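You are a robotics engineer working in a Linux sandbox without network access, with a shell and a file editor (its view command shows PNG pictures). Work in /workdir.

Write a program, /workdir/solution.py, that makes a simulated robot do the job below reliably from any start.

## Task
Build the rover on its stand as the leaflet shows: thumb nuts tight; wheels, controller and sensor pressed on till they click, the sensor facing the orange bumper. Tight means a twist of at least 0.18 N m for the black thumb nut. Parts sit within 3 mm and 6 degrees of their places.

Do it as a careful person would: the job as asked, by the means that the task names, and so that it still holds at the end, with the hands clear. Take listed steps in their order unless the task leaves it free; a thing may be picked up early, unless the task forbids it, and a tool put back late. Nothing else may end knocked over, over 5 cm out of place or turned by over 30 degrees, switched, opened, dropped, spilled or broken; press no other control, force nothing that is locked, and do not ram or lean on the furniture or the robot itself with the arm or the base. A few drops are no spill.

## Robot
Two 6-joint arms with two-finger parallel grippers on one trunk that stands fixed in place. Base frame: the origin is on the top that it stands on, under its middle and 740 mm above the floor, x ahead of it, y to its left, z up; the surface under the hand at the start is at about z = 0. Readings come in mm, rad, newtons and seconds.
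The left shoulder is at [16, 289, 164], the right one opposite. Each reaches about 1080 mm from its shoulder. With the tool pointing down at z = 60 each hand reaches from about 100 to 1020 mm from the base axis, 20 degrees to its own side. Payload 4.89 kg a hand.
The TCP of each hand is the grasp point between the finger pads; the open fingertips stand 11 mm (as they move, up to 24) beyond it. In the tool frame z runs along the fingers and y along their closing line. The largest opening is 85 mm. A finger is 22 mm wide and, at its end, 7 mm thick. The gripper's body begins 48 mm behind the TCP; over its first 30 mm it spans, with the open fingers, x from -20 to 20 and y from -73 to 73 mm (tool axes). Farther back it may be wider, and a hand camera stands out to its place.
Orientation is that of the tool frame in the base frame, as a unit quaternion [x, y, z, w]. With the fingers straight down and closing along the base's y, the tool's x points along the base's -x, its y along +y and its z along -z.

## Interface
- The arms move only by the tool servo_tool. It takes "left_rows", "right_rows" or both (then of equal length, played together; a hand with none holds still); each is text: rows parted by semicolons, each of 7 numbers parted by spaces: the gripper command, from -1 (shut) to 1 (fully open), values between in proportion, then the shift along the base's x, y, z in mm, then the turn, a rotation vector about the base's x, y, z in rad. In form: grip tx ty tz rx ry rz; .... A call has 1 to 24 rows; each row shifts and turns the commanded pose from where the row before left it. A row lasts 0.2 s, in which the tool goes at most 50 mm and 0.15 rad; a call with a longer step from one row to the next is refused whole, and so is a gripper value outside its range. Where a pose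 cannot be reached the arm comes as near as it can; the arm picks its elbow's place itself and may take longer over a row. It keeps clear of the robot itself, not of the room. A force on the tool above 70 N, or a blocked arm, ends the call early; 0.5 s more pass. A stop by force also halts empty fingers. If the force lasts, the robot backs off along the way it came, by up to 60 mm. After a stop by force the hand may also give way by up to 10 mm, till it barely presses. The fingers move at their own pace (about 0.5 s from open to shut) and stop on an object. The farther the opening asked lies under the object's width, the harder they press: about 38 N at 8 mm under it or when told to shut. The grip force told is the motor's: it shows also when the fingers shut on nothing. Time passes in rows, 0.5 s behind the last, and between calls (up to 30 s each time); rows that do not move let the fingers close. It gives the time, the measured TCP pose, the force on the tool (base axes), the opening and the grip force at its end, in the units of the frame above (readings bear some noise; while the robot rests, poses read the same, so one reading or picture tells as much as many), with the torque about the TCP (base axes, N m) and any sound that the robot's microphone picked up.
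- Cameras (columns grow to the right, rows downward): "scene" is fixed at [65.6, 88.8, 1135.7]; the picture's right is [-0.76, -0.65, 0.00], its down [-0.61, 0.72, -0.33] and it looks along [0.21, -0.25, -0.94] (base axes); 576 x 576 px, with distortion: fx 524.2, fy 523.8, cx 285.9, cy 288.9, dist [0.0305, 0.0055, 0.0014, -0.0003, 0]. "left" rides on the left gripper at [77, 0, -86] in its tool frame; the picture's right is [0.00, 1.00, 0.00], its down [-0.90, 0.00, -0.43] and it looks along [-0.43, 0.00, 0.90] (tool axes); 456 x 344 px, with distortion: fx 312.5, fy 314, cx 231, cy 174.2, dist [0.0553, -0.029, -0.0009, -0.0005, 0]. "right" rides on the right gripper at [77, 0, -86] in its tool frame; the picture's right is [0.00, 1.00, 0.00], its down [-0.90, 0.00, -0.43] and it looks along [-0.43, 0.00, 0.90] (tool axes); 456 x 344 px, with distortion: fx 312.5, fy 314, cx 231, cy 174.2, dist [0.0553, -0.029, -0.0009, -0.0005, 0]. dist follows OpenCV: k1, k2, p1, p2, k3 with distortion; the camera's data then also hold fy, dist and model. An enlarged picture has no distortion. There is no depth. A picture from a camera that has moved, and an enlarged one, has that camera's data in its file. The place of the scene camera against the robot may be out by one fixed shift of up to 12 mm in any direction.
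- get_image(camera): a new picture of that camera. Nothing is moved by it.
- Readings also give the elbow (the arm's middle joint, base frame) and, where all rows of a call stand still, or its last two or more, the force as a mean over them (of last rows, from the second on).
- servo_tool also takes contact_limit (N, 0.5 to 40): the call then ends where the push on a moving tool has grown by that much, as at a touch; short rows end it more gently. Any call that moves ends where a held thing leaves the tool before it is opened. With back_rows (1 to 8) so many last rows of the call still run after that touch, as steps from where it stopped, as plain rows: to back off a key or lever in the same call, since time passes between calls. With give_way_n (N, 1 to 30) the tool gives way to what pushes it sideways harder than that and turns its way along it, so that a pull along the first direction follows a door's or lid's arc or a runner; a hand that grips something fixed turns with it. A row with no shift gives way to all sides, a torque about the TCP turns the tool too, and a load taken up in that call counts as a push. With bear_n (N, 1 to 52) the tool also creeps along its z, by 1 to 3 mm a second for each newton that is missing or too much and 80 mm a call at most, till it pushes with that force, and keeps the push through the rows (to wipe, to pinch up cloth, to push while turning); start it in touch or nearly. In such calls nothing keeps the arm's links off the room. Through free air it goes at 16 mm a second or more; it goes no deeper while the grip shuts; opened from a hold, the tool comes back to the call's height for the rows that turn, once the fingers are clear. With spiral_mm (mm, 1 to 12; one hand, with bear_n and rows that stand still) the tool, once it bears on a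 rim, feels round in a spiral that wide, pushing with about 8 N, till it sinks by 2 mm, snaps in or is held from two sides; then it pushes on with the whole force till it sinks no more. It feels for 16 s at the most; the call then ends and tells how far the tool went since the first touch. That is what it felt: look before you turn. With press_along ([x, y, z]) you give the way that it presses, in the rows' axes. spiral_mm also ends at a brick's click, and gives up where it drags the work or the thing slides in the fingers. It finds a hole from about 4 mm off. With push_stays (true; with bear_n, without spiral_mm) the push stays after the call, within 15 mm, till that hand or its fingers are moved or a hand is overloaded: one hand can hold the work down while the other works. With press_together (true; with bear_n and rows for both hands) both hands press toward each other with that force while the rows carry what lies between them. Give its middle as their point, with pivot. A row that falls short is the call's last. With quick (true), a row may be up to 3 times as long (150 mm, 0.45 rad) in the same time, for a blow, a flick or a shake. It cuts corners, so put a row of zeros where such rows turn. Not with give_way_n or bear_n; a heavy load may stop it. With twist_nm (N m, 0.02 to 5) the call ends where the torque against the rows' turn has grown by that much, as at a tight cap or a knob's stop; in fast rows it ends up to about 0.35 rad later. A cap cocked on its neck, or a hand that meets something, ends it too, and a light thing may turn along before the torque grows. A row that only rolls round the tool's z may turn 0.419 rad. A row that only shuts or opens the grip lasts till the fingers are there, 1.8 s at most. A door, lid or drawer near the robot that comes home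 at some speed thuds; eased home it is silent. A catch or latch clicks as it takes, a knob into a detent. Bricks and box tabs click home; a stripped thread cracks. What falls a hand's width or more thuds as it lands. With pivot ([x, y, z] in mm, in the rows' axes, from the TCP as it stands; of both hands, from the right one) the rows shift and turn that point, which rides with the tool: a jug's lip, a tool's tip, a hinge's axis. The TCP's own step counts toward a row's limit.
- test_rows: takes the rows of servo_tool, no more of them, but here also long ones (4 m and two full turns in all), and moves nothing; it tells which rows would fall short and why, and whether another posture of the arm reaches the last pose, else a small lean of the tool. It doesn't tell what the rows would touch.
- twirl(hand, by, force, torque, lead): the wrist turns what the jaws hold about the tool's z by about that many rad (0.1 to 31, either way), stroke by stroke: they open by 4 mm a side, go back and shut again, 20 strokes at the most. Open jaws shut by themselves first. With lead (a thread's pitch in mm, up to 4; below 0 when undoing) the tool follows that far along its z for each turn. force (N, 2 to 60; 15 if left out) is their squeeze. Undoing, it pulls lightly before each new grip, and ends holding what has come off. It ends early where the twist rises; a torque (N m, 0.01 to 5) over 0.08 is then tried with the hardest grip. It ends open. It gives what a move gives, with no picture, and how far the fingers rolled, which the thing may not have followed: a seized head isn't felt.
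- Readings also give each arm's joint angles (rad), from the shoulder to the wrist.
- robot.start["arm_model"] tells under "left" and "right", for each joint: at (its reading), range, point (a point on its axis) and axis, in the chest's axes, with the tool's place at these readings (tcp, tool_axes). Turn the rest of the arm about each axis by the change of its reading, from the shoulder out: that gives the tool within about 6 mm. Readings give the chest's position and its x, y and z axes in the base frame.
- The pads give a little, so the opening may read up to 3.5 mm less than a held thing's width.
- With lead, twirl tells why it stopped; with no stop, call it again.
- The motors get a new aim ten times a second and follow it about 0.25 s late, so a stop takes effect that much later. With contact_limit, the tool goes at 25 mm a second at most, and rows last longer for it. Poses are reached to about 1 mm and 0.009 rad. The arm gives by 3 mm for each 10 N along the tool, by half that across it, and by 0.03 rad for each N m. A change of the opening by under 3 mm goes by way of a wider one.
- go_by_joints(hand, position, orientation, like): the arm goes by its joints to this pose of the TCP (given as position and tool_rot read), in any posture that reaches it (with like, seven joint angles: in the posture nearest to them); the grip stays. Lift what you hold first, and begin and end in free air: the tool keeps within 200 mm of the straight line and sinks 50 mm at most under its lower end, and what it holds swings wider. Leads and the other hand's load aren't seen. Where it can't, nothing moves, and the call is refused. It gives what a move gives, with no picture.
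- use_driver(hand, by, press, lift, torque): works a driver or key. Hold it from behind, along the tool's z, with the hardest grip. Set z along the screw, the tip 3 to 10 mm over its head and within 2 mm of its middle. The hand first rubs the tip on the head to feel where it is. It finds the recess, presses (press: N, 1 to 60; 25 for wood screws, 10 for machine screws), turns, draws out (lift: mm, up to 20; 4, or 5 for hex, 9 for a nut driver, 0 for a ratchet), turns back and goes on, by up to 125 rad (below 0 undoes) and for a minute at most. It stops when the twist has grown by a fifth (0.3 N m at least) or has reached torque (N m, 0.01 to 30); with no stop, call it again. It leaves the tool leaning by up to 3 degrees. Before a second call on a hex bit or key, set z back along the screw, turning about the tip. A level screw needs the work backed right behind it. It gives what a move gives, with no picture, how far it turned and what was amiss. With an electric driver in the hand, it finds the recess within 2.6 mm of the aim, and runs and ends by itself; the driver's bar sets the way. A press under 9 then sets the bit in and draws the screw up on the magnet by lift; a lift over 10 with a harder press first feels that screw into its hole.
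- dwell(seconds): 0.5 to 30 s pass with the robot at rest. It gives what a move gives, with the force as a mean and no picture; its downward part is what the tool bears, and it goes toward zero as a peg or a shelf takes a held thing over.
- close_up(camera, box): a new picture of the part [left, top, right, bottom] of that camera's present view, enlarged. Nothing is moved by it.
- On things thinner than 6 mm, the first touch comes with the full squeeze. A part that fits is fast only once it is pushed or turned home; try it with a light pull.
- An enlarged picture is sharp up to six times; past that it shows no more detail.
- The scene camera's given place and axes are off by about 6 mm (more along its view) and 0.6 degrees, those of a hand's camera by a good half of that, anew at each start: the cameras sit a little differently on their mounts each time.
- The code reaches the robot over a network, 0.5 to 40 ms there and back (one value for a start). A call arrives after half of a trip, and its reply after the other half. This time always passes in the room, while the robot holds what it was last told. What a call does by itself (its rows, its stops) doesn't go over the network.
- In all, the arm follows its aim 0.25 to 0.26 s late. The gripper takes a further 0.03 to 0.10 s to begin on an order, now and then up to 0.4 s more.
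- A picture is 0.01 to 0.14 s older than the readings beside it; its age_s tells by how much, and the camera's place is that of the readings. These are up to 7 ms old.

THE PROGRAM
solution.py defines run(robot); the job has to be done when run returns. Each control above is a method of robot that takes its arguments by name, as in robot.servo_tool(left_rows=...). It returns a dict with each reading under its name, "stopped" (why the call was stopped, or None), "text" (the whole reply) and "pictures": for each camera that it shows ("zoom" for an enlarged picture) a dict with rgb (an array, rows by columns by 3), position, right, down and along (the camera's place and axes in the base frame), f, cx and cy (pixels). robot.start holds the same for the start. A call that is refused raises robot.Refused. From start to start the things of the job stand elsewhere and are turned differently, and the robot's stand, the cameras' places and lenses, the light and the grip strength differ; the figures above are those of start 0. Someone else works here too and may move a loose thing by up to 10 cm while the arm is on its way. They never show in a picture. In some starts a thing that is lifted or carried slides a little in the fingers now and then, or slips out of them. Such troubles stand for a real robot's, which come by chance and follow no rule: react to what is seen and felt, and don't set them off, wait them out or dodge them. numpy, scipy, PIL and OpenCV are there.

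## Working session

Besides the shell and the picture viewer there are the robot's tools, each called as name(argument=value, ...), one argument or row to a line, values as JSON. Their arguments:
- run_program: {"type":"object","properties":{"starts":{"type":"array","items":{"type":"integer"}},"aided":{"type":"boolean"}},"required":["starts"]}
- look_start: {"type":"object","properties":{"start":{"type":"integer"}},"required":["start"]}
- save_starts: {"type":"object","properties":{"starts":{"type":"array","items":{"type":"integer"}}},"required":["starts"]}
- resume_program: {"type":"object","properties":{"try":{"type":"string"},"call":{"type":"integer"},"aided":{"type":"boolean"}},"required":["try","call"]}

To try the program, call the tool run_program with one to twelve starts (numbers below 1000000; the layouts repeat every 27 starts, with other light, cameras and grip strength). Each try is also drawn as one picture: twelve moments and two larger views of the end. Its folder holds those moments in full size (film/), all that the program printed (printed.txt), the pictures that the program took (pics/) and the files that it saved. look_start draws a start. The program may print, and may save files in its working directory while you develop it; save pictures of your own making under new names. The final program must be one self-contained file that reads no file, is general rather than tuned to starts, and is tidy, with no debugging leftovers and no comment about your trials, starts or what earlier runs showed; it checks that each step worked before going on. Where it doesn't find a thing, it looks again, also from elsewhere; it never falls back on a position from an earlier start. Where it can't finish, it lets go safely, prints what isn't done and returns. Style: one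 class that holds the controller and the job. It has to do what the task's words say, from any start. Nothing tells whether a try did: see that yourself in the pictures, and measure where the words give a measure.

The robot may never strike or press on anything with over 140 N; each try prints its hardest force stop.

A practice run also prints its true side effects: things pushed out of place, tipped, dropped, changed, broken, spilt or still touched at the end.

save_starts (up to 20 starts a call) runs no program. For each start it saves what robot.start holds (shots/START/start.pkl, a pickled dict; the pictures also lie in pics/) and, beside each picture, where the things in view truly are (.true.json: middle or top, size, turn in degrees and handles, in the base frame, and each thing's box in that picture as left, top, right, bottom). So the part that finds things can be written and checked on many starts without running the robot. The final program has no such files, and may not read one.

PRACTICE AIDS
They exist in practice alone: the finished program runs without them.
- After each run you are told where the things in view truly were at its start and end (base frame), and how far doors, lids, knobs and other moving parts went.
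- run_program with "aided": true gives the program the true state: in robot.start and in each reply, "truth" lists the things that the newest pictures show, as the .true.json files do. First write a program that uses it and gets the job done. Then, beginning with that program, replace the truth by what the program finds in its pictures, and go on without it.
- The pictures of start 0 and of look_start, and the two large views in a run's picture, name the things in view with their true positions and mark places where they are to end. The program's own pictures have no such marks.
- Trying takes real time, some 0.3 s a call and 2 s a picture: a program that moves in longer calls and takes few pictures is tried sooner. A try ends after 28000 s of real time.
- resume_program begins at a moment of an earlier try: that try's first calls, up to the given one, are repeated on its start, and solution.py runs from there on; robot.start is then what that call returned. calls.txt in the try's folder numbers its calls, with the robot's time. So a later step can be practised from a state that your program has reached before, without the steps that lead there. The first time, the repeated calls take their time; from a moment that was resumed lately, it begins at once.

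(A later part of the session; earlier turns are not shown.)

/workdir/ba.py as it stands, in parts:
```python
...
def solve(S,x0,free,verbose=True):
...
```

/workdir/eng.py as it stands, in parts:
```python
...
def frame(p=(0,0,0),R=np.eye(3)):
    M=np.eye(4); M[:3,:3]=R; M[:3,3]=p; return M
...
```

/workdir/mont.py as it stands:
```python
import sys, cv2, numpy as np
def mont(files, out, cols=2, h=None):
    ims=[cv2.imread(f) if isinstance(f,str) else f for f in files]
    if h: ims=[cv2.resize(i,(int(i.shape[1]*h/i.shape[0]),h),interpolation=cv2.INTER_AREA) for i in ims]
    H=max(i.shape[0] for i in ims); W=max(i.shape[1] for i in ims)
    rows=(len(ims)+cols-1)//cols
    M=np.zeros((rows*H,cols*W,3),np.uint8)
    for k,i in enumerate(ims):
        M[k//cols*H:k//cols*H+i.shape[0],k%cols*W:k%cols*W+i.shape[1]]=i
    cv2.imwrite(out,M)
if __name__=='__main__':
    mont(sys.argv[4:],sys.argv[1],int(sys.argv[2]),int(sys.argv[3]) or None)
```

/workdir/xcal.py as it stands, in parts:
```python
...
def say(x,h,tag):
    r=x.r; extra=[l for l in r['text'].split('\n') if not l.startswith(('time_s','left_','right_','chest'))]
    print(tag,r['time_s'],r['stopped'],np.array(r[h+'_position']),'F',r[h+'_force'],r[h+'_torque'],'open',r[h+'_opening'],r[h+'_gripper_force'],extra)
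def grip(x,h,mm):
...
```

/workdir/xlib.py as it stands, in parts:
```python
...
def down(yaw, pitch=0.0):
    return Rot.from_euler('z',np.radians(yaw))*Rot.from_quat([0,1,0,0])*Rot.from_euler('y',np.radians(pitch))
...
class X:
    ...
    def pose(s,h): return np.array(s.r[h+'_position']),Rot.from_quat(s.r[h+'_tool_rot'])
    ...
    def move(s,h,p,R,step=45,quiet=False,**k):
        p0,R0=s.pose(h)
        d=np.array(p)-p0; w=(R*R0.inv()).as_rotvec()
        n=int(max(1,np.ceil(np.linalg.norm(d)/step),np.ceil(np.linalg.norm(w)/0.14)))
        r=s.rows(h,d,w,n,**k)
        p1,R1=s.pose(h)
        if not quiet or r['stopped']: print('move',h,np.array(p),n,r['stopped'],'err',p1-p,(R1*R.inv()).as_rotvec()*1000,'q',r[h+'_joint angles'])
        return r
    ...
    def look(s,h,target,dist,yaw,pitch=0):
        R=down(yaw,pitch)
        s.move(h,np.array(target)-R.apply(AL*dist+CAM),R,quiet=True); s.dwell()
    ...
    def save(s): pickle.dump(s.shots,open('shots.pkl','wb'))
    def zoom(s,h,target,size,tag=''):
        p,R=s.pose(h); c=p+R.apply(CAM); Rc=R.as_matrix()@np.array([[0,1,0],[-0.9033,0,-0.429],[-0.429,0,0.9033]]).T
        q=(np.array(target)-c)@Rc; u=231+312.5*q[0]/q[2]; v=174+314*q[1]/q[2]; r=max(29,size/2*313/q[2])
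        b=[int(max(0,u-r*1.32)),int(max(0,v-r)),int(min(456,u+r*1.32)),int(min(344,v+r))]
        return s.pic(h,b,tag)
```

```bash
cd /workdir && cat > v1.py <<'E'
from geo import *
import sys
for st in sys.argv[1:]:
    S=pickle.load(open(f'runs/010_start{st}/shots.pkl','rb'))
    ims=[p['rgb'][:,:,::-1] for p in S if p['tag']=='survey']
    mont(ims,f'tmp/sv{st}.png',3)
E
python3 v1.py 0 6 3 8; cat dims2.py | head -80; cat dims3.py
```

```text
from eng import *
S=pickle.load(open('runs/006_start1/shots.pkl','rb')); x=np.load('tmp/cal1.npy'); cal=x[:7]
S5=pickle.load(open('runs/005_start1/shots.pkl','rb'))
V=lambda *t:[(p,cam(p,cal)) for p in S if p['tag'] in t]
out=[]
def show(v,M,m,idx,sc=1): out.extend(draw(*v[i],m,M,sc) for i in idx)
v=V('batt'); M,m=fitdims(v,lambda L,W,H,b,l,w:[box((0,0,H/2),(L,W,H),'blue',b),box((0,0,H),(l,w,0.02),'white')],dict(L=68,W=37,H=19,b=3,l=50,w=28),(329,139,0,-1),fixed=('b',),rngs=(1.5,1,.6,.5))
v=V('ctrl'); M,m=fitdims(v,lambda L,W,H,b,c,cx,cy:[box((0,0,H/2),(L,W,H),'g',b),box((cx,cy,H),(c,c,0.02),'black')],dict(L=56,W=40,H=17,b=1.,c=15,cx=0,cy=2.5),(448.4,53,-.5,18),fixed=('b',),rngs=(1.5,1,.6,.5))
v=V('sensor'); M,m=fitdims(v,lambda L,W,H,b,d,l,ey,ez:[box((0,0,H/2),(W,L,H),'t',b)]+[rod((W/2+l/2,s*ey,ez),'x',d,l,'m',0.8) for s in(-1,1)],dict(L=46,W=22,H=28,b=1,d=16,l=8,ey=12.5,ez=17),(335,74,-.5,155.8),fixed=('b',),rngs=(1.5,1,.6,.5))
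v=V('spacer'); M,m=fitdims(v,lambda D,H,d:[rod((0,0,H/2),'z',D,H,'w'),rod((0,0,H),'z',D,0.02,'w2'),rod((0,0,H+.02),'z',d,0.02,'w3')],dict(D=15,H=23,d=7),(393.3,168,-1,0),fixed=(3,),rngs=(1,.6,.5))
def chassis(sx,sy,sh,sd,bx,by,bh,bt,bl,ex,eh,iy,ih,oy,oh,kx,kh,t,px,ph,pd,ux,uh,uw,ul,uz,pt):
    m=[box((0,0,-pt/2),(200,130,pt),'plate'),box((ux,0,uz),(uw,ul,uh),'orange',2.5)]
    for a in(-1,1):
        m+=[box((a*(bx+t/2),0,bh/2),(t,2*by+2*t,bh),'wall'),rod((a*px,0,ph/2),'z',pd,ph,'steel',.7)]
        for b in(-1,1):
            m+=[rod((a*sx,b*sy,sh/2),'z',sd,sh,'steel',.7),box((a*(bx-bl/2),b*(by+t/2),bh/2),(bl,t,bh),'wall'),
                box((a*(ex+t/2),b*51,eh/2),(t,26,eh),'wall'),box((a*61,b*(iy-t/2),ih/2),(36,t,ih),'wall'),box((a*50.5,b*(oy+t/2),oh/2),(15,t,oh),'wall'),box((a*(kx-t/2),b*50.6,kh/2),(t,15,kh),'wall')]
    return m
v=[(p,cam(p,cal)) for p in S5 if not p['tag']]
M,m=fitdims(v,chassis,dict(sx=89,sy=34,sh=35,sd=6,bx=35,by=19.3,bh=9,bt=2.5,bl=12,ex=77.5,eh=14,iy=40.5,ih=14,oy=61,oh=9,kx=13,kh=9,t=2.5,px=62,ph=5,pd=7,ux=-105,uh=14,uw=10,ul=110,uz=3,pt=4),x[7:11],fixed=(0,1,2,3),rngs=(3,2,1.5,1,.6,.5))
show(v,M,m,(5,7,8,52,53,54,57,58))
def deck(t,hx,hy,hd,mx,mw,ml,mh,pw,pl,ph,cx,iw,il,ch,ct):
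    m=[box((0,0,t/2),(200,130,t),'edge'),box((0,0,t),(200,130,0.02),'wood'),box((mx,0,t+mh/2),(ml,mw,mh),'k',1.5),box((mx,0,t+mh+ph/2),(pl,pw,ph),'grey',.5)]
    m+=[rod((a*hx,b*hy,t+0.02),'z',hd,0.02,'hole') for a in(-1,1) for b in(-1,1)]
    for b in(-1,1):
        m+=[box((cx,b*(iw+ct/2),t+ch/2),(2*il+2*ct,ct,ch),'k')]+[box((cx+a*(il+ct/2),b*(iw-4.5),t+ch/2),(ct,9,ch),'k') for a in(-1,1)]
    return m
v=V('deck'); M,m=fitdims(v,deck,dict(t=4,hx=89,hy=34,hd=8,mx=-15,mw=22,ml=22,mh=40,pw=11,pl=11,ph=8,cx=38,iw=29,il=21,ch=6,ct=3),(507.5,-318.5,-.7,-33),fixed=(2,),rngs=(5,4,3,2,1.5,1))
show(v,M,m,(0,1))
def rack(L,W,t,ry,rw,rh): return [box((0,0,t/2),(W,L,t),'edge'),box((0,0,t),(W,L,.02),'wood')]+[box((a*ry,0,t+rh/2),(rw,L,rh),'rail') for a in(-1,1)]
v=V('rack'); M,m=fitdims(v,rack,dict(L=120,W=58,t=5,ry=18,rw=4,rh=7),(206,256,-.7,8),fixed=(2,),rngs=(4,3,2,1.5,1))
show(v,M,m,(0,1))
mont(out,'tmp/a.png',4)
from eng import *
S=pickle.load(open('runs/006_start1/shots.pkl','rb')); x=np.load('tmp/cal1.npy'); cal=x[:7]
S5=pickle.load(open('runs/005_start1/shots.pkl','rb'))
V=lambda *t:[(p,cam(p,cal)) for p in S if p['tag'] in t]
out=[]
def show(v,M,m,idx,sc=1): out.extend(draw(*v[i],m,M,sc) for i in idx)
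def deck(t,hx,hy,hd,mx,mw,ml,mh,pw,pl,ph,cx,iw,il,ch,ct):
    m=[box((0,0,t/2),(200,130,t),'edge'),box((0,0,t),(200,130,0.02),'wood'),box((mx,0,t+mh/2),(ml,mw,mh),'k',1.5),box((mx,0,t+mh+ph/2),(pl,pw,ph),'grey',.5)]
    m+=[rod((a*hx,b*hy,t+0.02),'z',hd,0.02,'hole') for a in(-1,1) for b in(-1,1)]
    for b in(-1,1):
        m+=[box((cx,b*(iw+ct/2),t+ch/2),(2*il+2*ct,ct,ch),'k')]+[box((cx+a*(il+ct/2),b*(iw-4.5),t+ch/2),(ct,9,ch),'k') for a in(-1,1)]
    return m
v=V('deck'); M,m=fitdims(v,deck,dict(t=4,hx=89,hy=34,hd=7.5,mx=-22,mw=21,ml=21,mh=40,pw=11,pl=11,ph=8,cx=36,iw=28.6,il=20.6,ch=6,ct=3),(507.5,-318,-.7,-32.4),fixed=(2,'t'),rngs=(3,3,2,1.5,1))
show(v,M,m,(0,1),2)
v=V('nut')+[(p,cam(p,cal)) for p in S5 if p['tag']]
M,m=fitdims(v,lambda D,H,h,d,e:[rod((0,0,H-h/2),'z',D,h,'w'),rod((0,0,H),'z',e,0.02,'w2'),rod((0,0,H+.02),'z',d,0.02,'w3')],dict(D=25.6,H=18,h=12,e=8.8,d=6.4),(323,-214.3,-.7,0),fixed=(2,3),rngs=(1,1,.6,.5)); show(v,M,m,(0,1),2)
mont(out,'tmp/a.png',2)
```

View /workdir/tmp/sv0.png

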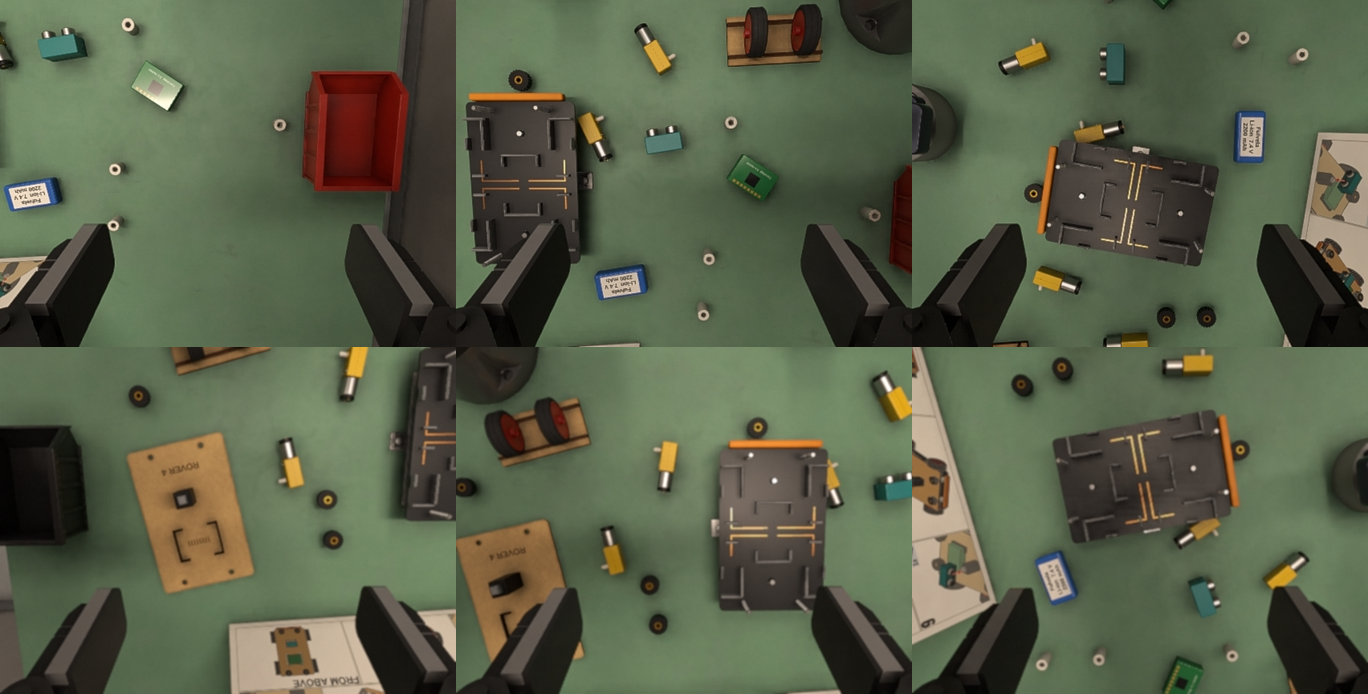

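View /workdir/tmp/sv6.png

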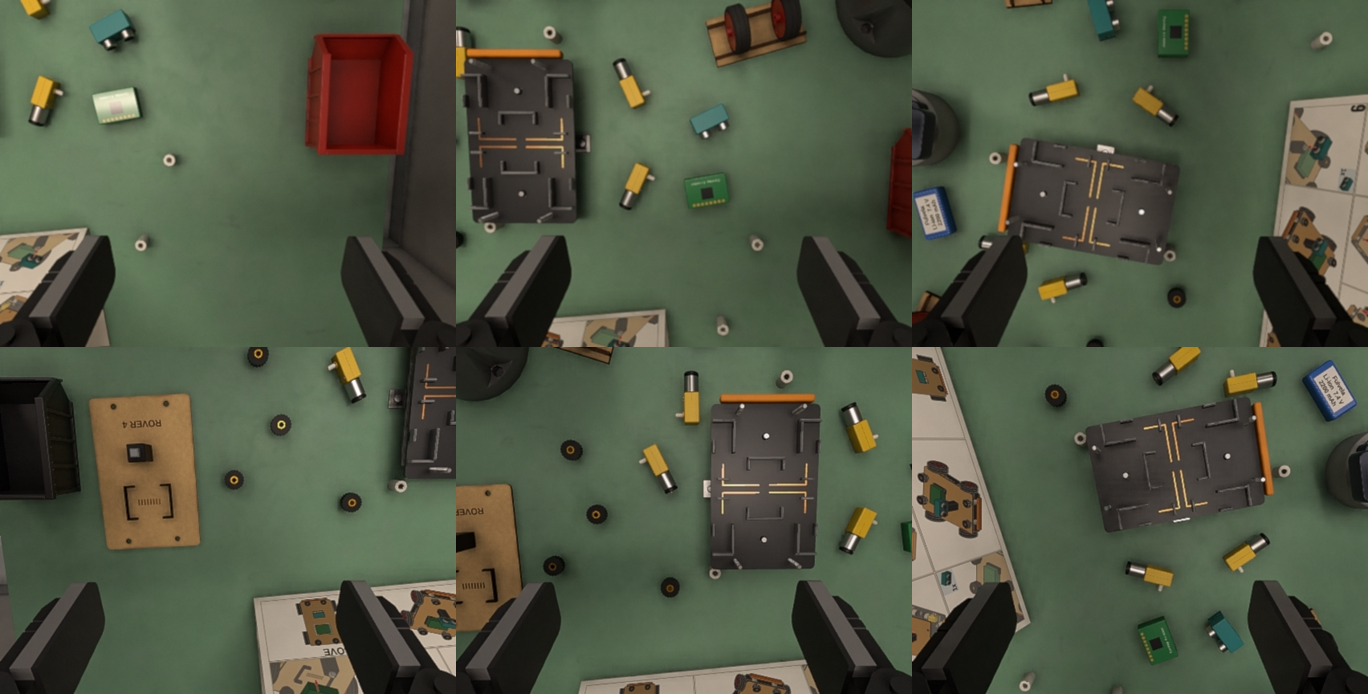

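View /workdir/tmp/sv3.png

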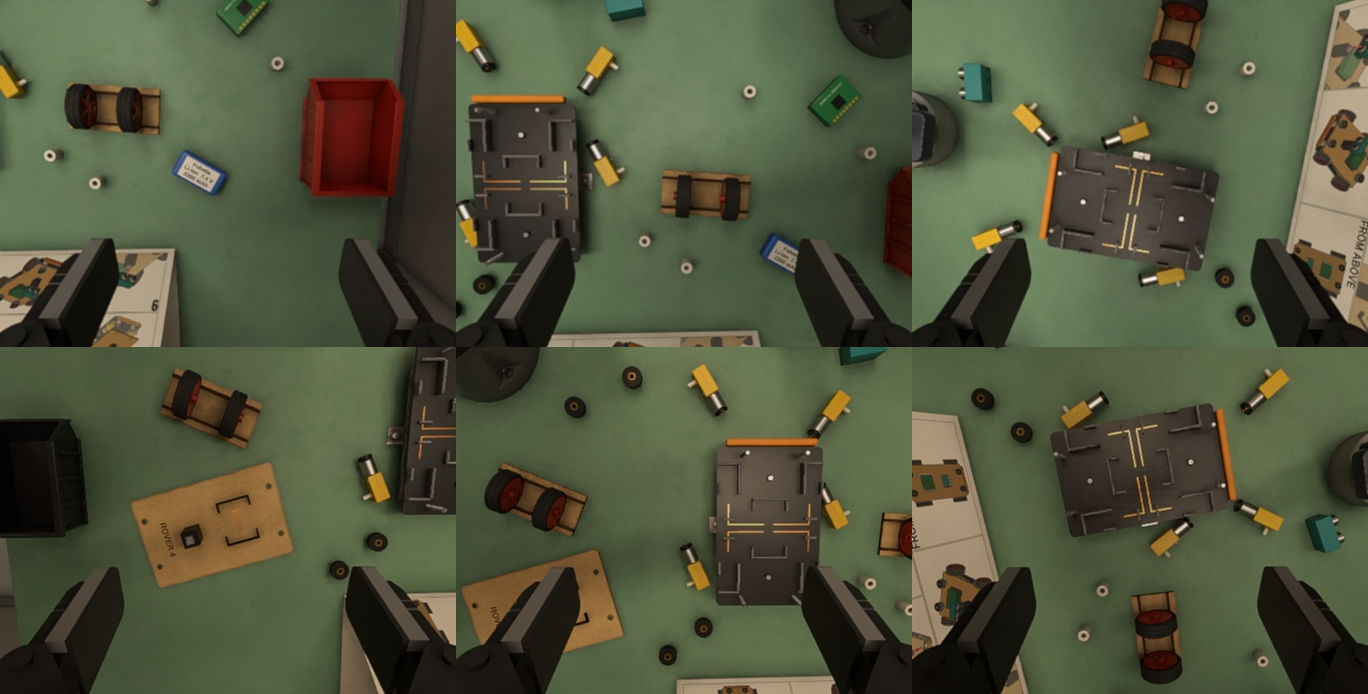

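```bash
cd /workdir && cat runs/010_start6/printed.txt | cut -c1-1500 | tail -20; ls runs/010_start6/film; python3 - <<'E'
import json,glob
for st in range(14):
    seen={}
    for f in sorted(glob.glob(f'shots/{st}/pics/*.true.json')):
        for t in json.load(open(f))['things']:
            seen[(t['name'],tuple(t['centre']))]=t
    print(st,[(t['centre'],t['yaw'],t['tilt']) for t in seen.values() if 'wheel' in t['name']])
E
```

```text
00_0s.png
01_5s.png
02_12s.png
03_17s.png
04_22s.png
05_30s.png
06_35s.png
07_41s.png
08_47s.png
09_54s.png
10_62s.png
11_67s.png
0 [([119.0, 230.0, 34.0], 3.0, 90), ([165.0, -316.0, 34.0], 14.0, 90), ([179.0, -374.0, 34.0], -166.0, 90)]
1 [([210.0, 227.0, 34.0], 8.0, 90), ([202.0, 286.0, 34.0], -172.0, 90), ([299.0, -387.0, 34.0], -29.0, 90), ([270.0, -440.0, 34.0], 151.0, 90)]
2 [([111.0, 86.0, 34.0], 20.0, 90), ([90.0, 143.0, 34.0], -160.0, 90), ([215.0, -472.0, 34.0], 176.0, 90)]
3 [([315.0, 145.0, 34.0], -4.0, 90), ([319.0, 205.0, 34.0], 176.0, 90), ([277.0, -325.0, 34.0], -22.0, 90), ([254.0, -381.0, 34.0], 158.0, 90)]
4 [([102.0, 236.0, 34.0], -33.0, 90), ([227.0, -303.0, 34.0], 1.0, 90), ([229.0, -363.0, 34.0], -179.0, 90)]
5 [([181.0, 238.0, 34.0], 8.0, 90), ([172.0, 298.0, 34.0], -172.0, 90), ([217.0, -333.0, 34.0], 6.0, 90), ([223.0, -393.0, 34.0], -174.0, 90)]
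6 [([112.0, 211.0, 34.0], 16.0, 90), ([96.0, 269.0, 34.0], -164.0, 90), ([38.0, -293.0, 29.0], -180.0, 34)]
7 [([193.0, 274.0, 34.0], 16.0, 90), ([176.0, 331.0, 34.0], -164.0, 90), ([140.0, -256.0, 34.0], -1.0, 90), ([140.0, -316.0, 34.0], 179.0, 90)]
8 [([232.0, 402.0, 34.0], 167.0, 90), ([76.0, -211.0, 34.0], 37.0, 90), ([112.0, -259.0, 34.0], -143.0, 90)]
9 [([127.0, 207.0, 34.0], 25.0, 90), ([197.0, -250.0, 34.0], 15.0, 90), ([213.0, -308.0, 34.0], -165.0, 90)]
10 [([333.0, 189.0, 34.0], 13.0, 90), ([319.0, 247.0, 34.0], -167.0, 90), ([232.0, -388.0, 34.0], 32.0, 90), ([264.0, -439.0, 34.0], -148.0, 90)]
11 [([257.0, 360.0, 34.0], 31.0, 90), ([226.0, 411.0, 34.0], -149.0, 90), ([98.0, -189.0, 34.0], 1.0, 90), ([99.0, -249.0, 34.0], -179.0, 90)]
12 [([228.0, 323.0, 34.0], 7.0, 90), ([221.0, 382.0, 34.0], -173.0, 90), ([311.0, -212.0, 34.0], -1.0, 90), ([311.0, -272.0, 34.0], 179.0, 90)]
13 [([264.0, 350.0, 34.0], 21.0, 90), ([243.0, 406.0, 34.0], -159.0, 90), ([102.0, -118.0, 34.0], 15.0, 90), ([118.0, -176.0, 34.0], -165.0, 90)]
```

```bash
cd /workdir && cat > solution.py <<'E'
import sys,os
sys.path.insert(0,'/workdir')
from xlib import *
def run(robot):
    x=X(robot)
    for h in ('left','right'):
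        p,R=x.pose(h); x.move(h,[min(p[0],480),p[1],360],R,quiet=True)
    x.move('left',[360,600,340],down(45),quiet=True)
    x.look('right',[50,-270,20],330,0,-5); x.zoom('right',[50,-270,20],220,'a')
    x.look('right',[50,-270,20],330,60,-5); x.zoom('right',[50,-270,20],220,'a')
    x.look('right',[50,-270,20],330,60,-35); x.zoom('right',[50,-270,20],220,'a')
    x.save()
E
python3 mont.py tmp/a.png 2 600 shots/6/pics/000_scene.png runs/010_start6/film/05_30s.png
```

```text
(no output)
```

run_program(
  starts=[6],
)

```text
start 6: the program ran to its end; ended at 12 s after 12 calls; force stops 0; side effects: none; picture: runs/011_start6/film.png
truly, at the start (base frame, mm): yellow gear motor middle [309.0, 87.0, 11.0], turned -24.0 degrees; yellow gear motor middle [170.0, 82.0, 11.0], turned -156.0 degrees; yellow gear motor middle [227.0, -182.0, 11.0], turned 27.0 degrees; yellow gear motor middle [135.0, -143.0, 11.0], turned -179.0 degrees; blue battery pack middle [36.0, -109.0, 10.0], turned 24.0 degrees; wooden deck middle [345.0, -439.0, 26.0], turned -87.0 degrees; white spacer middle [501.0, 204.0, 12.0], turned 4.0 degrees; white spacer middle [361.0, -107.0, 12.0], turned 11.0 degrees; white spacer middle [382.0, 247.0, 12.0], turned -59.0 degrees; white spacer middle [112.0, -20.0, 12.0], turned -80.0 degrees; rover wheel middle [112.0, 211.0, 34.0], turned 16.0 degrees; rover wheel middle [96.0, 269.0, 34.0], turned -164.0 degrees; rover wheel middle [38.0, -293.0, 29.0], turned -180.0 degrees; black thumb nut middle [351.0, -322.0, 9.0], turned 175.0 degrees; black thumb nut middle [382.0, -167.0, 9.0], turned -124.0 degrees; black thumb nut middle [283.0, -262.0, 9.0], turned -125.0 degrees
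truly, at the end (base frame, mm): yellow gear motor middle [309.0, 87.0, 11.0], turned -24.0 degrees; yellow gear motor middle [170.0, 82.0, 11.0], turned -156.0 degrees; yellow gear motor middle [227.0, -182.0, 11.0], turned 27.0 degrees; yellow gear motor middle [135.0, -143.0, 11.0], turned -179.0 degrees; blue battery pack middle [36.0, -109.0, 10.0], turned 24.0 degrees; wooden deck middle [345.0, -439.0, 26.0], turned -87.0 degrees; white spacer middle [501.0, 204.0, 12.0], turned 4.0 degrees; white spacer middle [361.0, -107.0, 12.0], turned 11.0 degrees; white spacer middle [382.0, 247.0, 12.0], turned -59.0 degrees; white spacer middle [112.0, -20.0, 12.0], turned -80.0 degrees; rover wheel middle [112.0, 211.0, 34.0], turned 16.0 degrees; rover wheel middle [96.0, 269.0, 34.0], turned -164.0 degrees; rover wheel middle [54.0, -258.0, 34.0], turned -17.0 degrees; rover wheel middle [38.0, -293.0, 29.0], turned -180.0 degrees; black thumb nut middle [351.0, -322.0, 9.0], turned 175.0 degrees; black thumb nut middle [382.0, -167.0, 9.0], turned -124.0 degrees
```

```bash
cd /workdir && cat runs/011_start6/printed.txt | cut -c1-300 | head; python3 mont.py tmp/a.png 3 0 runs/011_start6/pics/*zoom.png
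```

```text
(no output)
```

View /workdir/tmp/a.png

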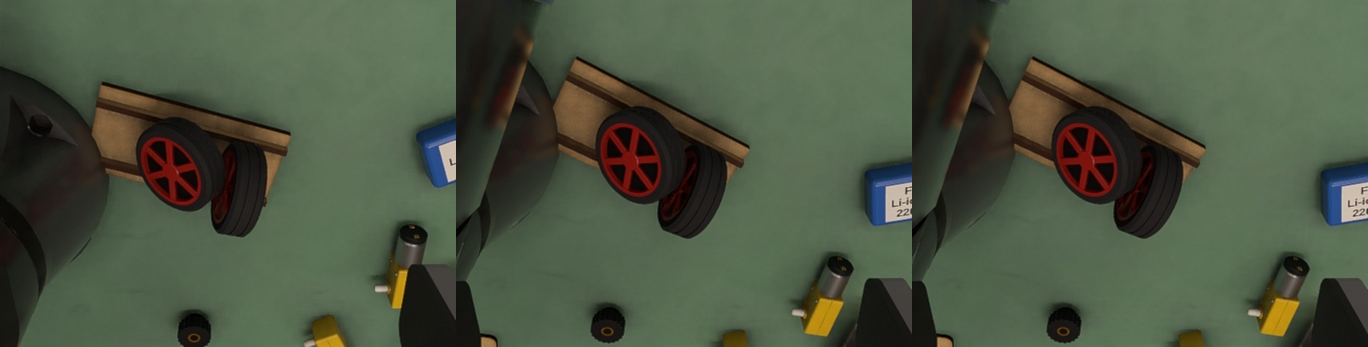

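```bash
mkdir -p /workdir/src && cd /workdir && cat > src/a_head.py <<'E'
"""Builds the rover kit on its stand with two arms and their hand cameras.

Lengths are in mm. A pose is a 4 x 4 matrix. Every part is modelled as a few boxes and rods;
the same model serves to find the part in pictures and to keep the hands clear of it.
"""
import re
from collections import namedtuple
from itertools import product
from types import SimpleNamespace

import cv2
import numpy as np
from scipy import ndimage
from scipy.optimize import least_squares
from scipy.spatial.transform import Rotation

Solid = namedtuple("Solid", "round frame half bevel paint")
View = namedtuple("View", "hand rgb camera f cx cy tool blockers")
X, Y, Z = np.eye(3)
SIDES = (-1, 1)


# ---------------------------------------------------------------- poses and solids

def pose(position=(0, 0, 0), turn=(0, 0, 0)):
    """The pose at a position, turned by a rotation vector in degrees."""
    matrix = np.eye(4)
    matrix[:3, :3] = Rotation.from_rotvec(np.radians(turn)).as_matrix()
    matrix[:3, 3] = position
    return matrix


def axes(y, z, position=(0, 0, 0)):
    """The pose with the given y and z axes."""
    matrix = np.eye(4)
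    matrix[:3] = np.column_stack([np.cross(y, z), y, z, position])
    return matrix


def inverse(matrix):
    return np.linalg.inv(matrix)


def carry(matrix, points):
    return np.asarray(points, float) @ matrix[:3, :3].T + matrix[:3, 3]


def shifted(matrix, shift):
    return pose(shift) @ matrix


def turned(matrix, turn):
    """The pose turned about its own origin by a rotation vector in base axes, in degrees."""
    return pose(matrix[:3, 3], turn) @ pose(-matrix[:3, 3]) @ matrix


def turn_between(start, end):
    return np.degrees(Rotation.from_matrix(end[:3, :3] @ start[:3, :3].T).as_rotvec())


def length(vectors):
    return np.linalg.norm(vectors, axis=-1)


def unit(vectors):
    return vectors / np.maximum(length(vectors), 1e-12)[..., None]


def angle(a, b):
    return np.degrees(np.arccos(np.clip(np.dot(a, b), -1, 1)))


def swing(a, b):
    """The least turn that takes the direction a to b."""
    axis = np.cross(a, b)
    if length(axis) < 1e-6:
        axis = np.cross(a, Y if abs(a[1]) < 0.9 else X)
    return unit(axis) * angle(a, b)


def wrap(degrees):
    return (degrees + 180) % 360 - 180


def heading(degrees):
    return np.array([np.cos(np.radians(degrees)), np.sin(np.radians(degrees)), 0])


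def box(centre, size, paint=None, bevel=0.0):
    return Solid(False, pose(centre), np.array(size) / 2, bevel, paint)


def rod(centre, axis, diameter, height, paint=None, bevel=0.0):
    return Solid(True, pose(centre, swing(Z, axis)), np.array([diameter, diameter, height]) / 2, bevel, paint)


def placed(shape, matrix):
    return [solid._replace(frame=matrix @ solid.frame) for solid in shape]


def distance(solid, points):
    """The signed distance of points from a solid."""
    local = (points - solid.frame[:3, 3]) @ solid.frame[:3, :3]
    if solid.round:
        excess = np.stack([np.hypot(local[..., 0], local[..., 1]), abs(local[..., 2])], -1) - solid.half[1:]
    else:
        excess = abs(local) - solid.half
    return length(np.maximum(excess, 0)) + np.minimum(excess.max(-1), 0)


def skin(shape, gap):
    """Points on the surfaces of a shape, at most gap apart."""
    points = []
    for solid in shape:
        counts = np.ceil(2 * solid.half / gap).astype(int) + 1
        grid = np.stack(np.meshgrid(*[np.linspace(-1, 1, n) for n in counts]), -1).reshape(-1, 3)
        grid = grid[abs(grid).max(1) > 0.999]
        if solid.round:
            grid[:, :2] = unit(grid[:, :2]) * abs(grid[:, :2]).max(1)[:, None]
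        points.append(carry(solid.frame, grid * solid.half))
    return np.concatenate(points)


def depths(shape, eye, directions):
    """How far each ray goes till it meets each solid; infinite where it misses."""
    result = []
    for solid in shape:
        start = (eye - solid.frame[:3, 3]) @ solid.frame[:3, :3]
        way = directions @ solid.frame[:3, :3]
        way[abs(way) < 1e-9] = 1e-9
        half = solid.half - 0.3 * solid.bevel
        middle, spread = -start / way, half / abs(way)
        enter, leave = middle - spread, middle + spread
        if solid.round:
            a, b = (way[:, :2] ** 2).sum(1), way[:, :2] @ start[:2]
            root = b * b - a * (start[:2] @ start[:2] - half[0] ** 2)
            chord = np.sqrt(np.maximum(root, 0))
            enter = np.maximum((-b - chord) / a, enter[:, 2])
            leave = np.where(root > 0, np.minimum((-b + chord) / a, leave[:, 2]), -1)
        else:
            enter, leave = enter.max(1), leave.min(1)
        result.append(np.where((enter <= leave) & (enter > 0), enter, np.inf))
    return np.array(result).reshape(len(shape), len(directions))


def silhouette(solid, eye, gap):
    """Points on the outline of a solid as seen from the eye, with the outward normals there."""
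    eye = carry(inverse(solid.frame), eye)
    half = np.maximum(solid.half - solid.bevel, 0)
    pieces = [np.zeros((0, 9))]

    def straight(corner, axis):
        count = int(2 * (half @ axis) / gap)
        spots = (corner + np.outer((2 * np.arange(count) + 1) / max(count, 1) - 1, axis)) * half
        pieces.append(np.c_[spots, np.tile(np.r_[axis, corner], (count, 1))])

    if solid.round:
        around = np.linspace(0, 2 * np.pi, max(12, int(2 * np.pi * half[0] / gap)), endpoint=False)
        ring = np.c_[np.cos(around), np.sin(around), 0 * around]
        for side in SIDES:
            rim = ring[(ring @ eye > half[0]) != (side * eye[2] > half[2])] + side * Z
            pieces.append(np.c_[rim * half, np.cross(Z, rim), rim])
            if length(eye[:2]) > half[0]:
                tangent = np.arctan2(eye[1], eye[0]) + side * np.arccos(half[0] / length(eye[:2]))
                straight(heading(np.degrees(tangent)), Z)
    else:
        for (u, v, axis), a, b in product(((X, Y, Z), (Y, Z, X), (Z, X, Y)), SIDES, SIDES):
            if (a * eye @ u > half @ u) != (b * eye @ v > half @ v):
                straight(a * u + b * v, axis)
    points, along, outward = np.split(np.concatenate(pieces), 3, axis=1)
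    normals = unit(np.cross(along, points - eye))
    normals *= np.where((normals * outward).sum(1) < 0, -1, 1)[:, None]
    return carry(solid.frame, points + solid.bevel * normals), normals @ solid.frame[:3, :3].T


def visible_outline(shape, eye, gap, blockers=()):
    """The outline points of a shape that are not hidden and have another paint behind them."""
    pieces = [silhouette(solid, eye, gap) if solid.paint else (np.zeros((0, 3)),) * 2 for solid in shape]
    owner = np.repeat(np.arange(len(shape)), [len(piece[0]) for piece in pieces])
    points, normals = map(np.concatenate, zip(*pieces))
    sight = points + 0.15 * normals - eye
    solids = list(shape) + list(blockers)
    met = depths(solids, eye, unit(sight))
    met[owner, np.arange(len(owner))] = np.inf
    paints = np.array([str(solid.paint) for solid in solids])
    blends = np.isfinite(met.min(0)) & (paints[met.argmin(0)] == paints[owner])
    keep = (met.min(0) > length(sight) - 0.3) & ~blends
    return points[keep], normals[keep]

E
cat > src/b_kit.py <<'E'

# ---------------------------------------------------------------- the kit

PLATE_HEIGHT = 44.0
CORNERS = list(product(SIDES, SIDES))
STUDS = [np.array([89.0 * a, 34.0 * b, 0]) for a, b in CORNERS]

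# The chassis' frame lies in the middle of the plate's top, with x pointing away from the bumper.
CHASSIS = [box((0, 0, -2), (200, 130, 4), "plate"), box((-104.6, 0, 3), (8.6, 110, 13.5), "orange", 2.5)]
for a, b in CORNERS:
    CHASSIS += [
        box((4.7 * a, 28.5 * b, 0), (2, 45, 0.1), "copper"), box((17 * a, 50.6 * b, 0), (26, 2, 0.1), "copper"),
        rod((89 * a, 34 * b, 16), Z, 6, 32, "steel", 0.7),
        box((28.5 * a, 20.6 * b, 3.5), (13, 3, 7)), box((36.1 * a, 11 * b, 3.5), (3, 22, 7)),
        box((61 * a, 39 * b, 6.5), (36, 3, 13)), box((79.1 * a, 50.5 * b, 6.5), (3, 26, 13)),
        box((50.5 * a, 62.1 * b, 5), (15, 3, 10)), box((11.6 * a, 50.6 * b, 3.5), (3, 15, 7))]

# The frame of each part lies in the middle of its main body.
SHAPES = {
    "chassis": CHASSIS,
    "battery": [box((0, 0, 0), (68, 37, 19), "blue", 3), box((0, 0, 9.5), (50, 28, 0.1), "white")],
    "motor": [box((13, 0, 0), (37, 19, 22), "yellow", 1.6), rod((-15.5, 0, 0), X, 18.7, 20, "steel"),
              rod((-28.5, 0, 0), X, 18.3, 6, "black", 0.5), rod((20.5, 14.85, 0), Y, 5.2, 10.7, "white")],
    "spacer": [rod((0, 0, 0), Z, 15, 23, "grey")]
    + [rod((0, 0, 11.5 * side), Z, size, thick, paint) for side in SIDES
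       for size, thick, paint in ((15, 0.1, "white"), (7, 0.2, "hole"))],
    "deck": [box((0, 0, 0), (200, 130, 4), "brown"), box((0, 0, 2), (200, 130, 0.1), "wood"),
             box((-27, 0, 22), (22, 22, 40), "black", 1.5), box((-27, 0, 46), (10, 10, 8), "grey")]
    + [rod(stud + 2 * Z, Z, 7.5, 0.2, "hole") for stud in STUDS]
    + [box((36, 30.1 * side, 5), (47.2, 3, 6), "black") for side in SIDES]
    + [box((36 + 22.1 * a, 24 * b, 5), (3, 9, 6), "black") for a, b in CORNERS],
    "nut": [rod((0, 0, 3.75), Z, 26, 10.5, "black", 0.8), rod((0, 0, -5.25), Z, 16, 7.5, "black"),
            rod((0, 0, 9), Z, 9, 0.1, "brass"), rod((0, 0, 9), Z, 6.6, 0.2, "hole")],
    "wheel": [rod((0, 0, 0), Z, 56, 18, "black", 3), rod((0, 0, 0), Z, 44, 18.1, "red"),
              rod((0, 0, -11), Z, 11, 4, "red")],
    "controller": [box((0, 0, 0), (56, 40, 17), "green", 1), box((0, 2.6, 8.5), (15.4, 15.4, 0.1), "black")],
    "sensor": [box((0, 0, 0), (22, 46, 28), "teal", 1)]
    + [rod((15.2, 12.5 * side, 3), X, 16, 8.4, "steel", 0.8) for side in SIDES],
}

E
cat > src/c_vision.py <<'E'

# ---------------------------------------------------------------- pictures

def project(view, points):
    local = carry(inverse(view.camera), points)
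    return local[..., :2] / np.maximum(local[..., 2:], 1e-3) * view.f + (view.cx, view.cy)


def rays(view, pixels):
    flat = (np.asarray(pixels, float) - (view.cx, view.cy)) / view.f
    return unit(np.concatenate([flat, np.ones_like(flat[..., :1])], -1) @ view.camera[:3, :3].T)


def on_level(view, pixels, height):
    way = rays(view, pixels)
    return view.camera[:3, 3] + way * ((height - view.camera[2, 3]) / way[..., 2:])


def sample(image, pixels):
    """The image's values at a 2-D array of pixels; NaN outside it."""
    return cv2.remap(image.astype(np.float32), pixels.astype(np.float32), None, cv2.INTER_LINEAR,
                     borderMode=cv2.BORDER_CONSTANT, borderValue=(np.nan,) * 4)


def find_edges(view, shape, where, reach):
    """Looks for a shape's outline within reach (mm) of where it should be.

    Gives the outline's points in the shape's frame, for each the plane through the eye in which
    its edge was seen (normal and offset), and the number of points that were looked for.
    """
    eye, back = view.camera[:3, 3], inverse(where)
    pixel = length(eye - where[:3, 3]) / view.f
    local, normals = visible_outline(shape, carry(back, eye), max(0.8, 5 * pixel), placed(view.blockers, back))
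    if not len(local):
        return local, local, np.zeros(0), 0
    points, normals = carry(where, local), normals @ where[:3, :3].T
    spots = project(view, points)
    across = unit(project(view, points + normals) - spots)
    span = max(2.0, reach / pixel)
    steps = np.arange(-span - 3, span + 3.01, 0.5)
    profiles = sample(view.rgb, spots[:, None] + steps[:, None] * across[:, None])
    inside = np.isfinite(profiles).all((1, 2))
    profiles = np.nan_to_num(profiles)
    slope = length(ndimage.gaussian_filter1d(profiles, 1.6, axis=1, order=1))
    peaks = (slope >= np.roll(slope, 1, 1)) & (slope >= np.roll(slope, -1, 1)) & (abs(steps) < span)
    merit = peaks * slope / (ndimage.gaussian_filter1d(profiles.mean(2), 4, axis=1) + 20)
    merit *= np.exp(-0.5 * (steps / span) ** 2)
    rows, best = np.arange(len(spots)), np.clip(merit.argmax(1), 1, len(steps) - 2)
    before, at, after = (slope[rows, best + k] for k in (-1, 0, 1))
    offset = steps[best] + np.clip(0.25 * (before - after) / np.minimum(before - 2 * at + after, -1e-9), -1, 1)
    edges = spots + offset[:, None] * across
    planes = unit(np.cross(rays(view, edges + across[:, ::-1] * (-1, 1)), rays(view, edges)))
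    found = inside & (merit[rows, best] > 0.02)
    return local[found], planes[found], planes[found] @ eye, int(inside.sum())


def fit_pose(views, shape, guess, slack, reaches=(3, 2, 1.2, 0.8), slack_axes=np.eye(3)):
    """Fits a pose to the edges in the views; gives it with the share of the outline that agrees.

    slack says how far the pose may leave the guess: three shifts (mm) and three turns (degrees).
    """
    change, where, agreement = np.zeros(6), guess, 0.0
    for reach in reaches:
        found = [find_edges(view, shape, where, reach) for view in views]
        local, planes, offsets = (np.concatenate([each[k] for each in found]) for k in range(3))
        if len(local) < 8:
            return guess, 0.0
        for _ in range(4):
            points = carry(where, local)
            misfit = (points * planes).sum(1) - offsets
            weights = 1 / (1 + (4 * misfit / reach) ** 2) / (0.3 * reach) ** 2 * min(1, 100 / len(local))
            lever = np.radians(np.cross(points - where[:3, 3], planes))
            slopes = np.c_[planes @ slack_axes, lever @ slack_axes]
            stiffness = 1 / np.square(slack)
            change -= np.linalg.solve(slopes.T * weights @ slopes + np.diag(stiffness),
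                                      slopes.T @ (weights * misfit) + stiffness * change)
            where = shifted(turned(guess, slack_axes @ change[3:]), slack_axes @ change[:3])
        pixel = max(length(view.camera[:3, 3] - where[:3, 3]) / view.f for view in views)
        agreement = (abs(misfit) < max(0.45, 0.7 * pixel)).sum() / sum(each[3] for each in found)
    return where, agreement


def fit_camera(views, guesses):
    """Finds how a hand's camera truly sits on its mount from several views of the chassis.

    guesses hold the chassis' pose as each view alone shows it. Gives the correction of the
    camera's pose, the chassis' pose and the median misfit of the edges.
    """
    def unpack(values):
        return pose(values[:3], values[3:6]), shifted(turned(guesses[0], values[9] * Z), values[6:9])

    def misfits(values):
        correction, chassis = unpack(values)
        each = [(carry(inverse(view.camera @ correction) @ chassis, local) * planes).sum(1)
                for view, (local, planes) in zip(views, found)]
        return np.concatenate(each + [0.02 * values])

    values, seen, wheres = np.zeros(10), views, guesses
    for reach in (1.5, 2, 1, 0.8):
        found = [find_edges(view, CHASSIS, where, reach) for view, where in zip(seen, wheres)]
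        found = [(each[0], each[1] @ view.camera[:3, :3]) for view, each in zip(seen, found)]
        result = least_squares(misfits, values, loss="soft_l1" if seen is views else "cauchy", f_scale=reach / 4)
        values = result.x
        correction, chassis = unpack(values)
        seen, wheres = [view._replace(camera=view.camera @ correction) for view in views], [chassis] * len(views)
    return correction, chassis, np.median(abs(result.fun))

E
cat > build.sh <<'E'
#!/bin/sh
cd /workdir && cat src/*.py > rover.py
E
chmod +x build.sh && ./build.sh && cat > dv.py <<'E'
from rover import *
import rover, pickle
from mont import mont
np.set_printoptions(precision=2,suppress=True,linewidth=200)
def mk(p,fix=np.eye(4)):
    R=Rotation.from_matrix(np.array([p['right'],p['down'],p['along']]).T).as_matrix()
    M=np.eye(4); M[:3,:3]=R; M[:3,3]=p['position']
    return View(p['hand'],p['rgb'].astype(np.float32),M@fix,p['f'],p['cx']-.5,p['cy']-.5,None,[])
def overlay(v,items,scale=1.5,text=''):
    im=cv2.resize(np.clip(v.rgb[:,:,::-1],0,255).astype(np.uint8),None,fx=scale,fy=scale,interpolation=cv2.INTER_CUBIC)
    im=(255*(im/255.)**0.7).astype(np.uint8)
    for shape,M in items:
        eye=v.camera[:3,3]; P,N=visible_outline(shape,carry(inverse(M),eye),length(eye-M[:3,3])/v.f*5,placed(v.blockers,inverse(M)))
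        for u in project(v,carry(M,P)):
            if abs(u).max()<2000: cv2.circle(im,tuple(np.round(((u+.5)*scale-.5)*8).astype(int).tolist()),6,(255,0,255),-1,cv2.LINE_AA,3)
    cv2.putText(im,text,(3,14),0,0.5,(0,255,255),1)
    return im
def show(M): return np.r_[M[:3,3],turn_between(np.eye(4),M)].round(2)
E
cat > t1.py <<'E'
from dv import *
import time
out={}
for st in (0,2,3,6,7,8,10,11):
    S=pickle.load(open(f'runs/010_start{st}/shots.pkl','rb'))
    for h in ('left','right'):
        V=[mk(p) for p in S if p['hand']==h and p['tag'] in('survey','cal')][2:]
        v=V[0]; r,g,b=v.rgb.transpose(2,0,1)
        mats=[np.median(w.rgb[(w.rgb[...,1]>1.08*w.rgb[...,0])&(w.rgb[...,1]>1.1*w.rgb[...,2])],0) for w in V]
        m=(r>1.45*g)&(r<2.6*g)&(g>1.5*b)&(r>110); n,l,s,c=cv2.connectedComponentsWithStats(m.astype(np.uint8)); k=1+s[1:,4].argmax()
        P=on_level(v,np.argwhere(l==k)[:,::-1],50); c=P.mean(0); d=np.linalg.svd(P-c,full_matrices=False)[2][0]; d*=np.sign(d[1])
        G=axes(d,Z,c-6*Z)@pose((104.6,0,0))
        t=time.time()
        F=[fit_pose([w],CHASSIS,G,(10,10,5,.5,.5,5),(10,7,4,2,1.5)) for w in V]
        fix,C,e=fit_camera(V,[f[0] for f in F])
        out[st,h]=fix,C
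        print(st,h,np.array([f[1] for f in F]),show(fix),show(C)[[0,1,2,5]],round(e,3),round(time.time()-t,1),mats[0],np.array(mats)[:,1])
pickle.dump(out,open('tmp/cals.pkl','wb'))
E
python3 t1.py
```

```text
0 left [0.86 0.87 0.74 0.87 0.82 0.88] [-0.33  2.91  4.54  0.05  0.08 -0.27] [300.66 -50.69  44.41   0.32] 0.155 0.5 [ 88. 105.  78.] [105.  90. 112. 106. 107. 117.]
0 right [0.68 0.87 0.53 0.82 0.87 0.39] [ 0.8  -1.35  8.43 -0.04 -0.08  0.14] [294.68 -46.3   42.38   0.3 ] 0.306 0.5 [ 95. 113.  84.] [113. 103. 113. 114. 118. 110.]
2 left [0.83 0.84 0.78 0.73 0.7  0.87] [ 1.55 -1.41  2.73  0.02 -0.12 -0.62] [299.45 -99.33  43.82   0.35] 0.162 0.5 [ 92. 106.  77.] [106.  90.  86.  89. 110. 104.]
2 right [0.84 0.92 0.44 0.86 0.92 0.44] [-0.01  4.22 -6.06  0.43  0.05 -0.16] [ 304.44 -102.08   46.92    0.21] 0.27 0.5 [100. 124.  98.] [124. 122. 135. 133. 134. 122.]
3 left [0.82 0.83 0.79 0.88 0.78 0.82] [ 0.58 -3.82 -0.78 -0.09  0.04 -0.01] [300.11 -50.99  43.87  -0.14] 0.204 0.5 [ 95. 114.  82.] [114. 115. 103. 114. 114. 121.]
3 right [0.87 0.87 0.82 0.85 0.9  0.78] [-2.    3.76  0.16 -0.    0.19  0.17] [298.98 -50.25  44.36  -0.08] 0.134 0.5 [82. 95. 65.] [ 95.  89.  99. 103. 104.  99.]
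6 left [0.76 0.87 0.87 0.9  0.82 0.84] [ 0.99 -1.38  2.14  0.26 -0.17 -0.23] [249.66 -50.66  44.11   0.13] 0.157 0.4 [78. 94. 70.] [ 94.  90.  90. 112. 106. 105.]
6 right [0.88 0.89 0.92 0.79 0.9  0.73] [ 3.79 -1.63  6.46 -0.33  0.11  0.36] [249.36 -49.53  43.4    0.03] 0.142 0.5 [78. 95. 73.] [ 95.  90. 101.  97. 111. 100.]
7 left [0.89 0.85 0.85 0.89 0.85 0.87] [ 0.59 -1.73  1.28 -0.02  0.   -0.  ] [299.91 -49.22  44.07  -0.04] 0.168 0.5 [79. 93. 68.] [ 93. 103. 101.  96. 112. 107.]
7 right [0.86 0.9  0.83 0.86 0.93 0.77] [-0.67 -0.61  1.36  0.27  0.09 -0.4 ] [301.04 -49.46  43.38   0.12] 0.146 0.5 [80. 92. 66.] [ 92.  97.  86.  93. 114.  98.]
8 left [0.84 0.83 0.75 0.86 0.92 0.74] [-0.45  2.59  8.24  0.24  0.34 -0.02] [299.36  48.93  43.71  -0.03] 0.136 0.5 [ 96. 113.  82.] [113. 104. 115. 104. 125. 112.]
8 right [0.83 0.83 0.81 0.87 0.81 0.36] [-1.56  2.97 -3.24 -0.3   0.01 -0.32] [299.3   50.46  43.3    0.03] 0.134 0.5 [ 96. 117.  84.] [117. 116. 108. 110. 120. 111.]
10 left [0.88 0.87 0.79 0.88 0.83 0.87] [-1.96 -1.6  -4.08  0.1   0.22  0.49] [300.4  -50.88  44.46  -0.21] 0.126 0.5 [ 81. 102.  74.] [102. 107. 103.  99. 118. 126.]
10 right [0.68 0.89 0.8  0.83 0.86 0.74] [-1.04 -1.67  6.27 -0.05  0.29 -0.24] [300.05 -50.76  43.61   0.53] 0.204 0.5 [ 88. 105.  78.] [105. 103. 110. 104. 115. 111.]
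11 left [0.87 0.85 0.83 0.85 0.94 0.75] [-3.53  0.66  2.73 -0.27  0.15 -0.15] [298.97  50.81  43.47   0.24] 0.127 0.5 [79. 93. 67.] [ 93. 108. 106. 105. 118. 117.]
11 right [0.84 0.85 0.84 0.89 0.85 0.89] [-0.91 -2.71  3.13  0.16 -0.02 -0.11] [300.79  50.88  44.25   0.02] 0.162 0.5 [ 88. 106.  78.] [106. 101. 104. 103. 111. 113.]
```

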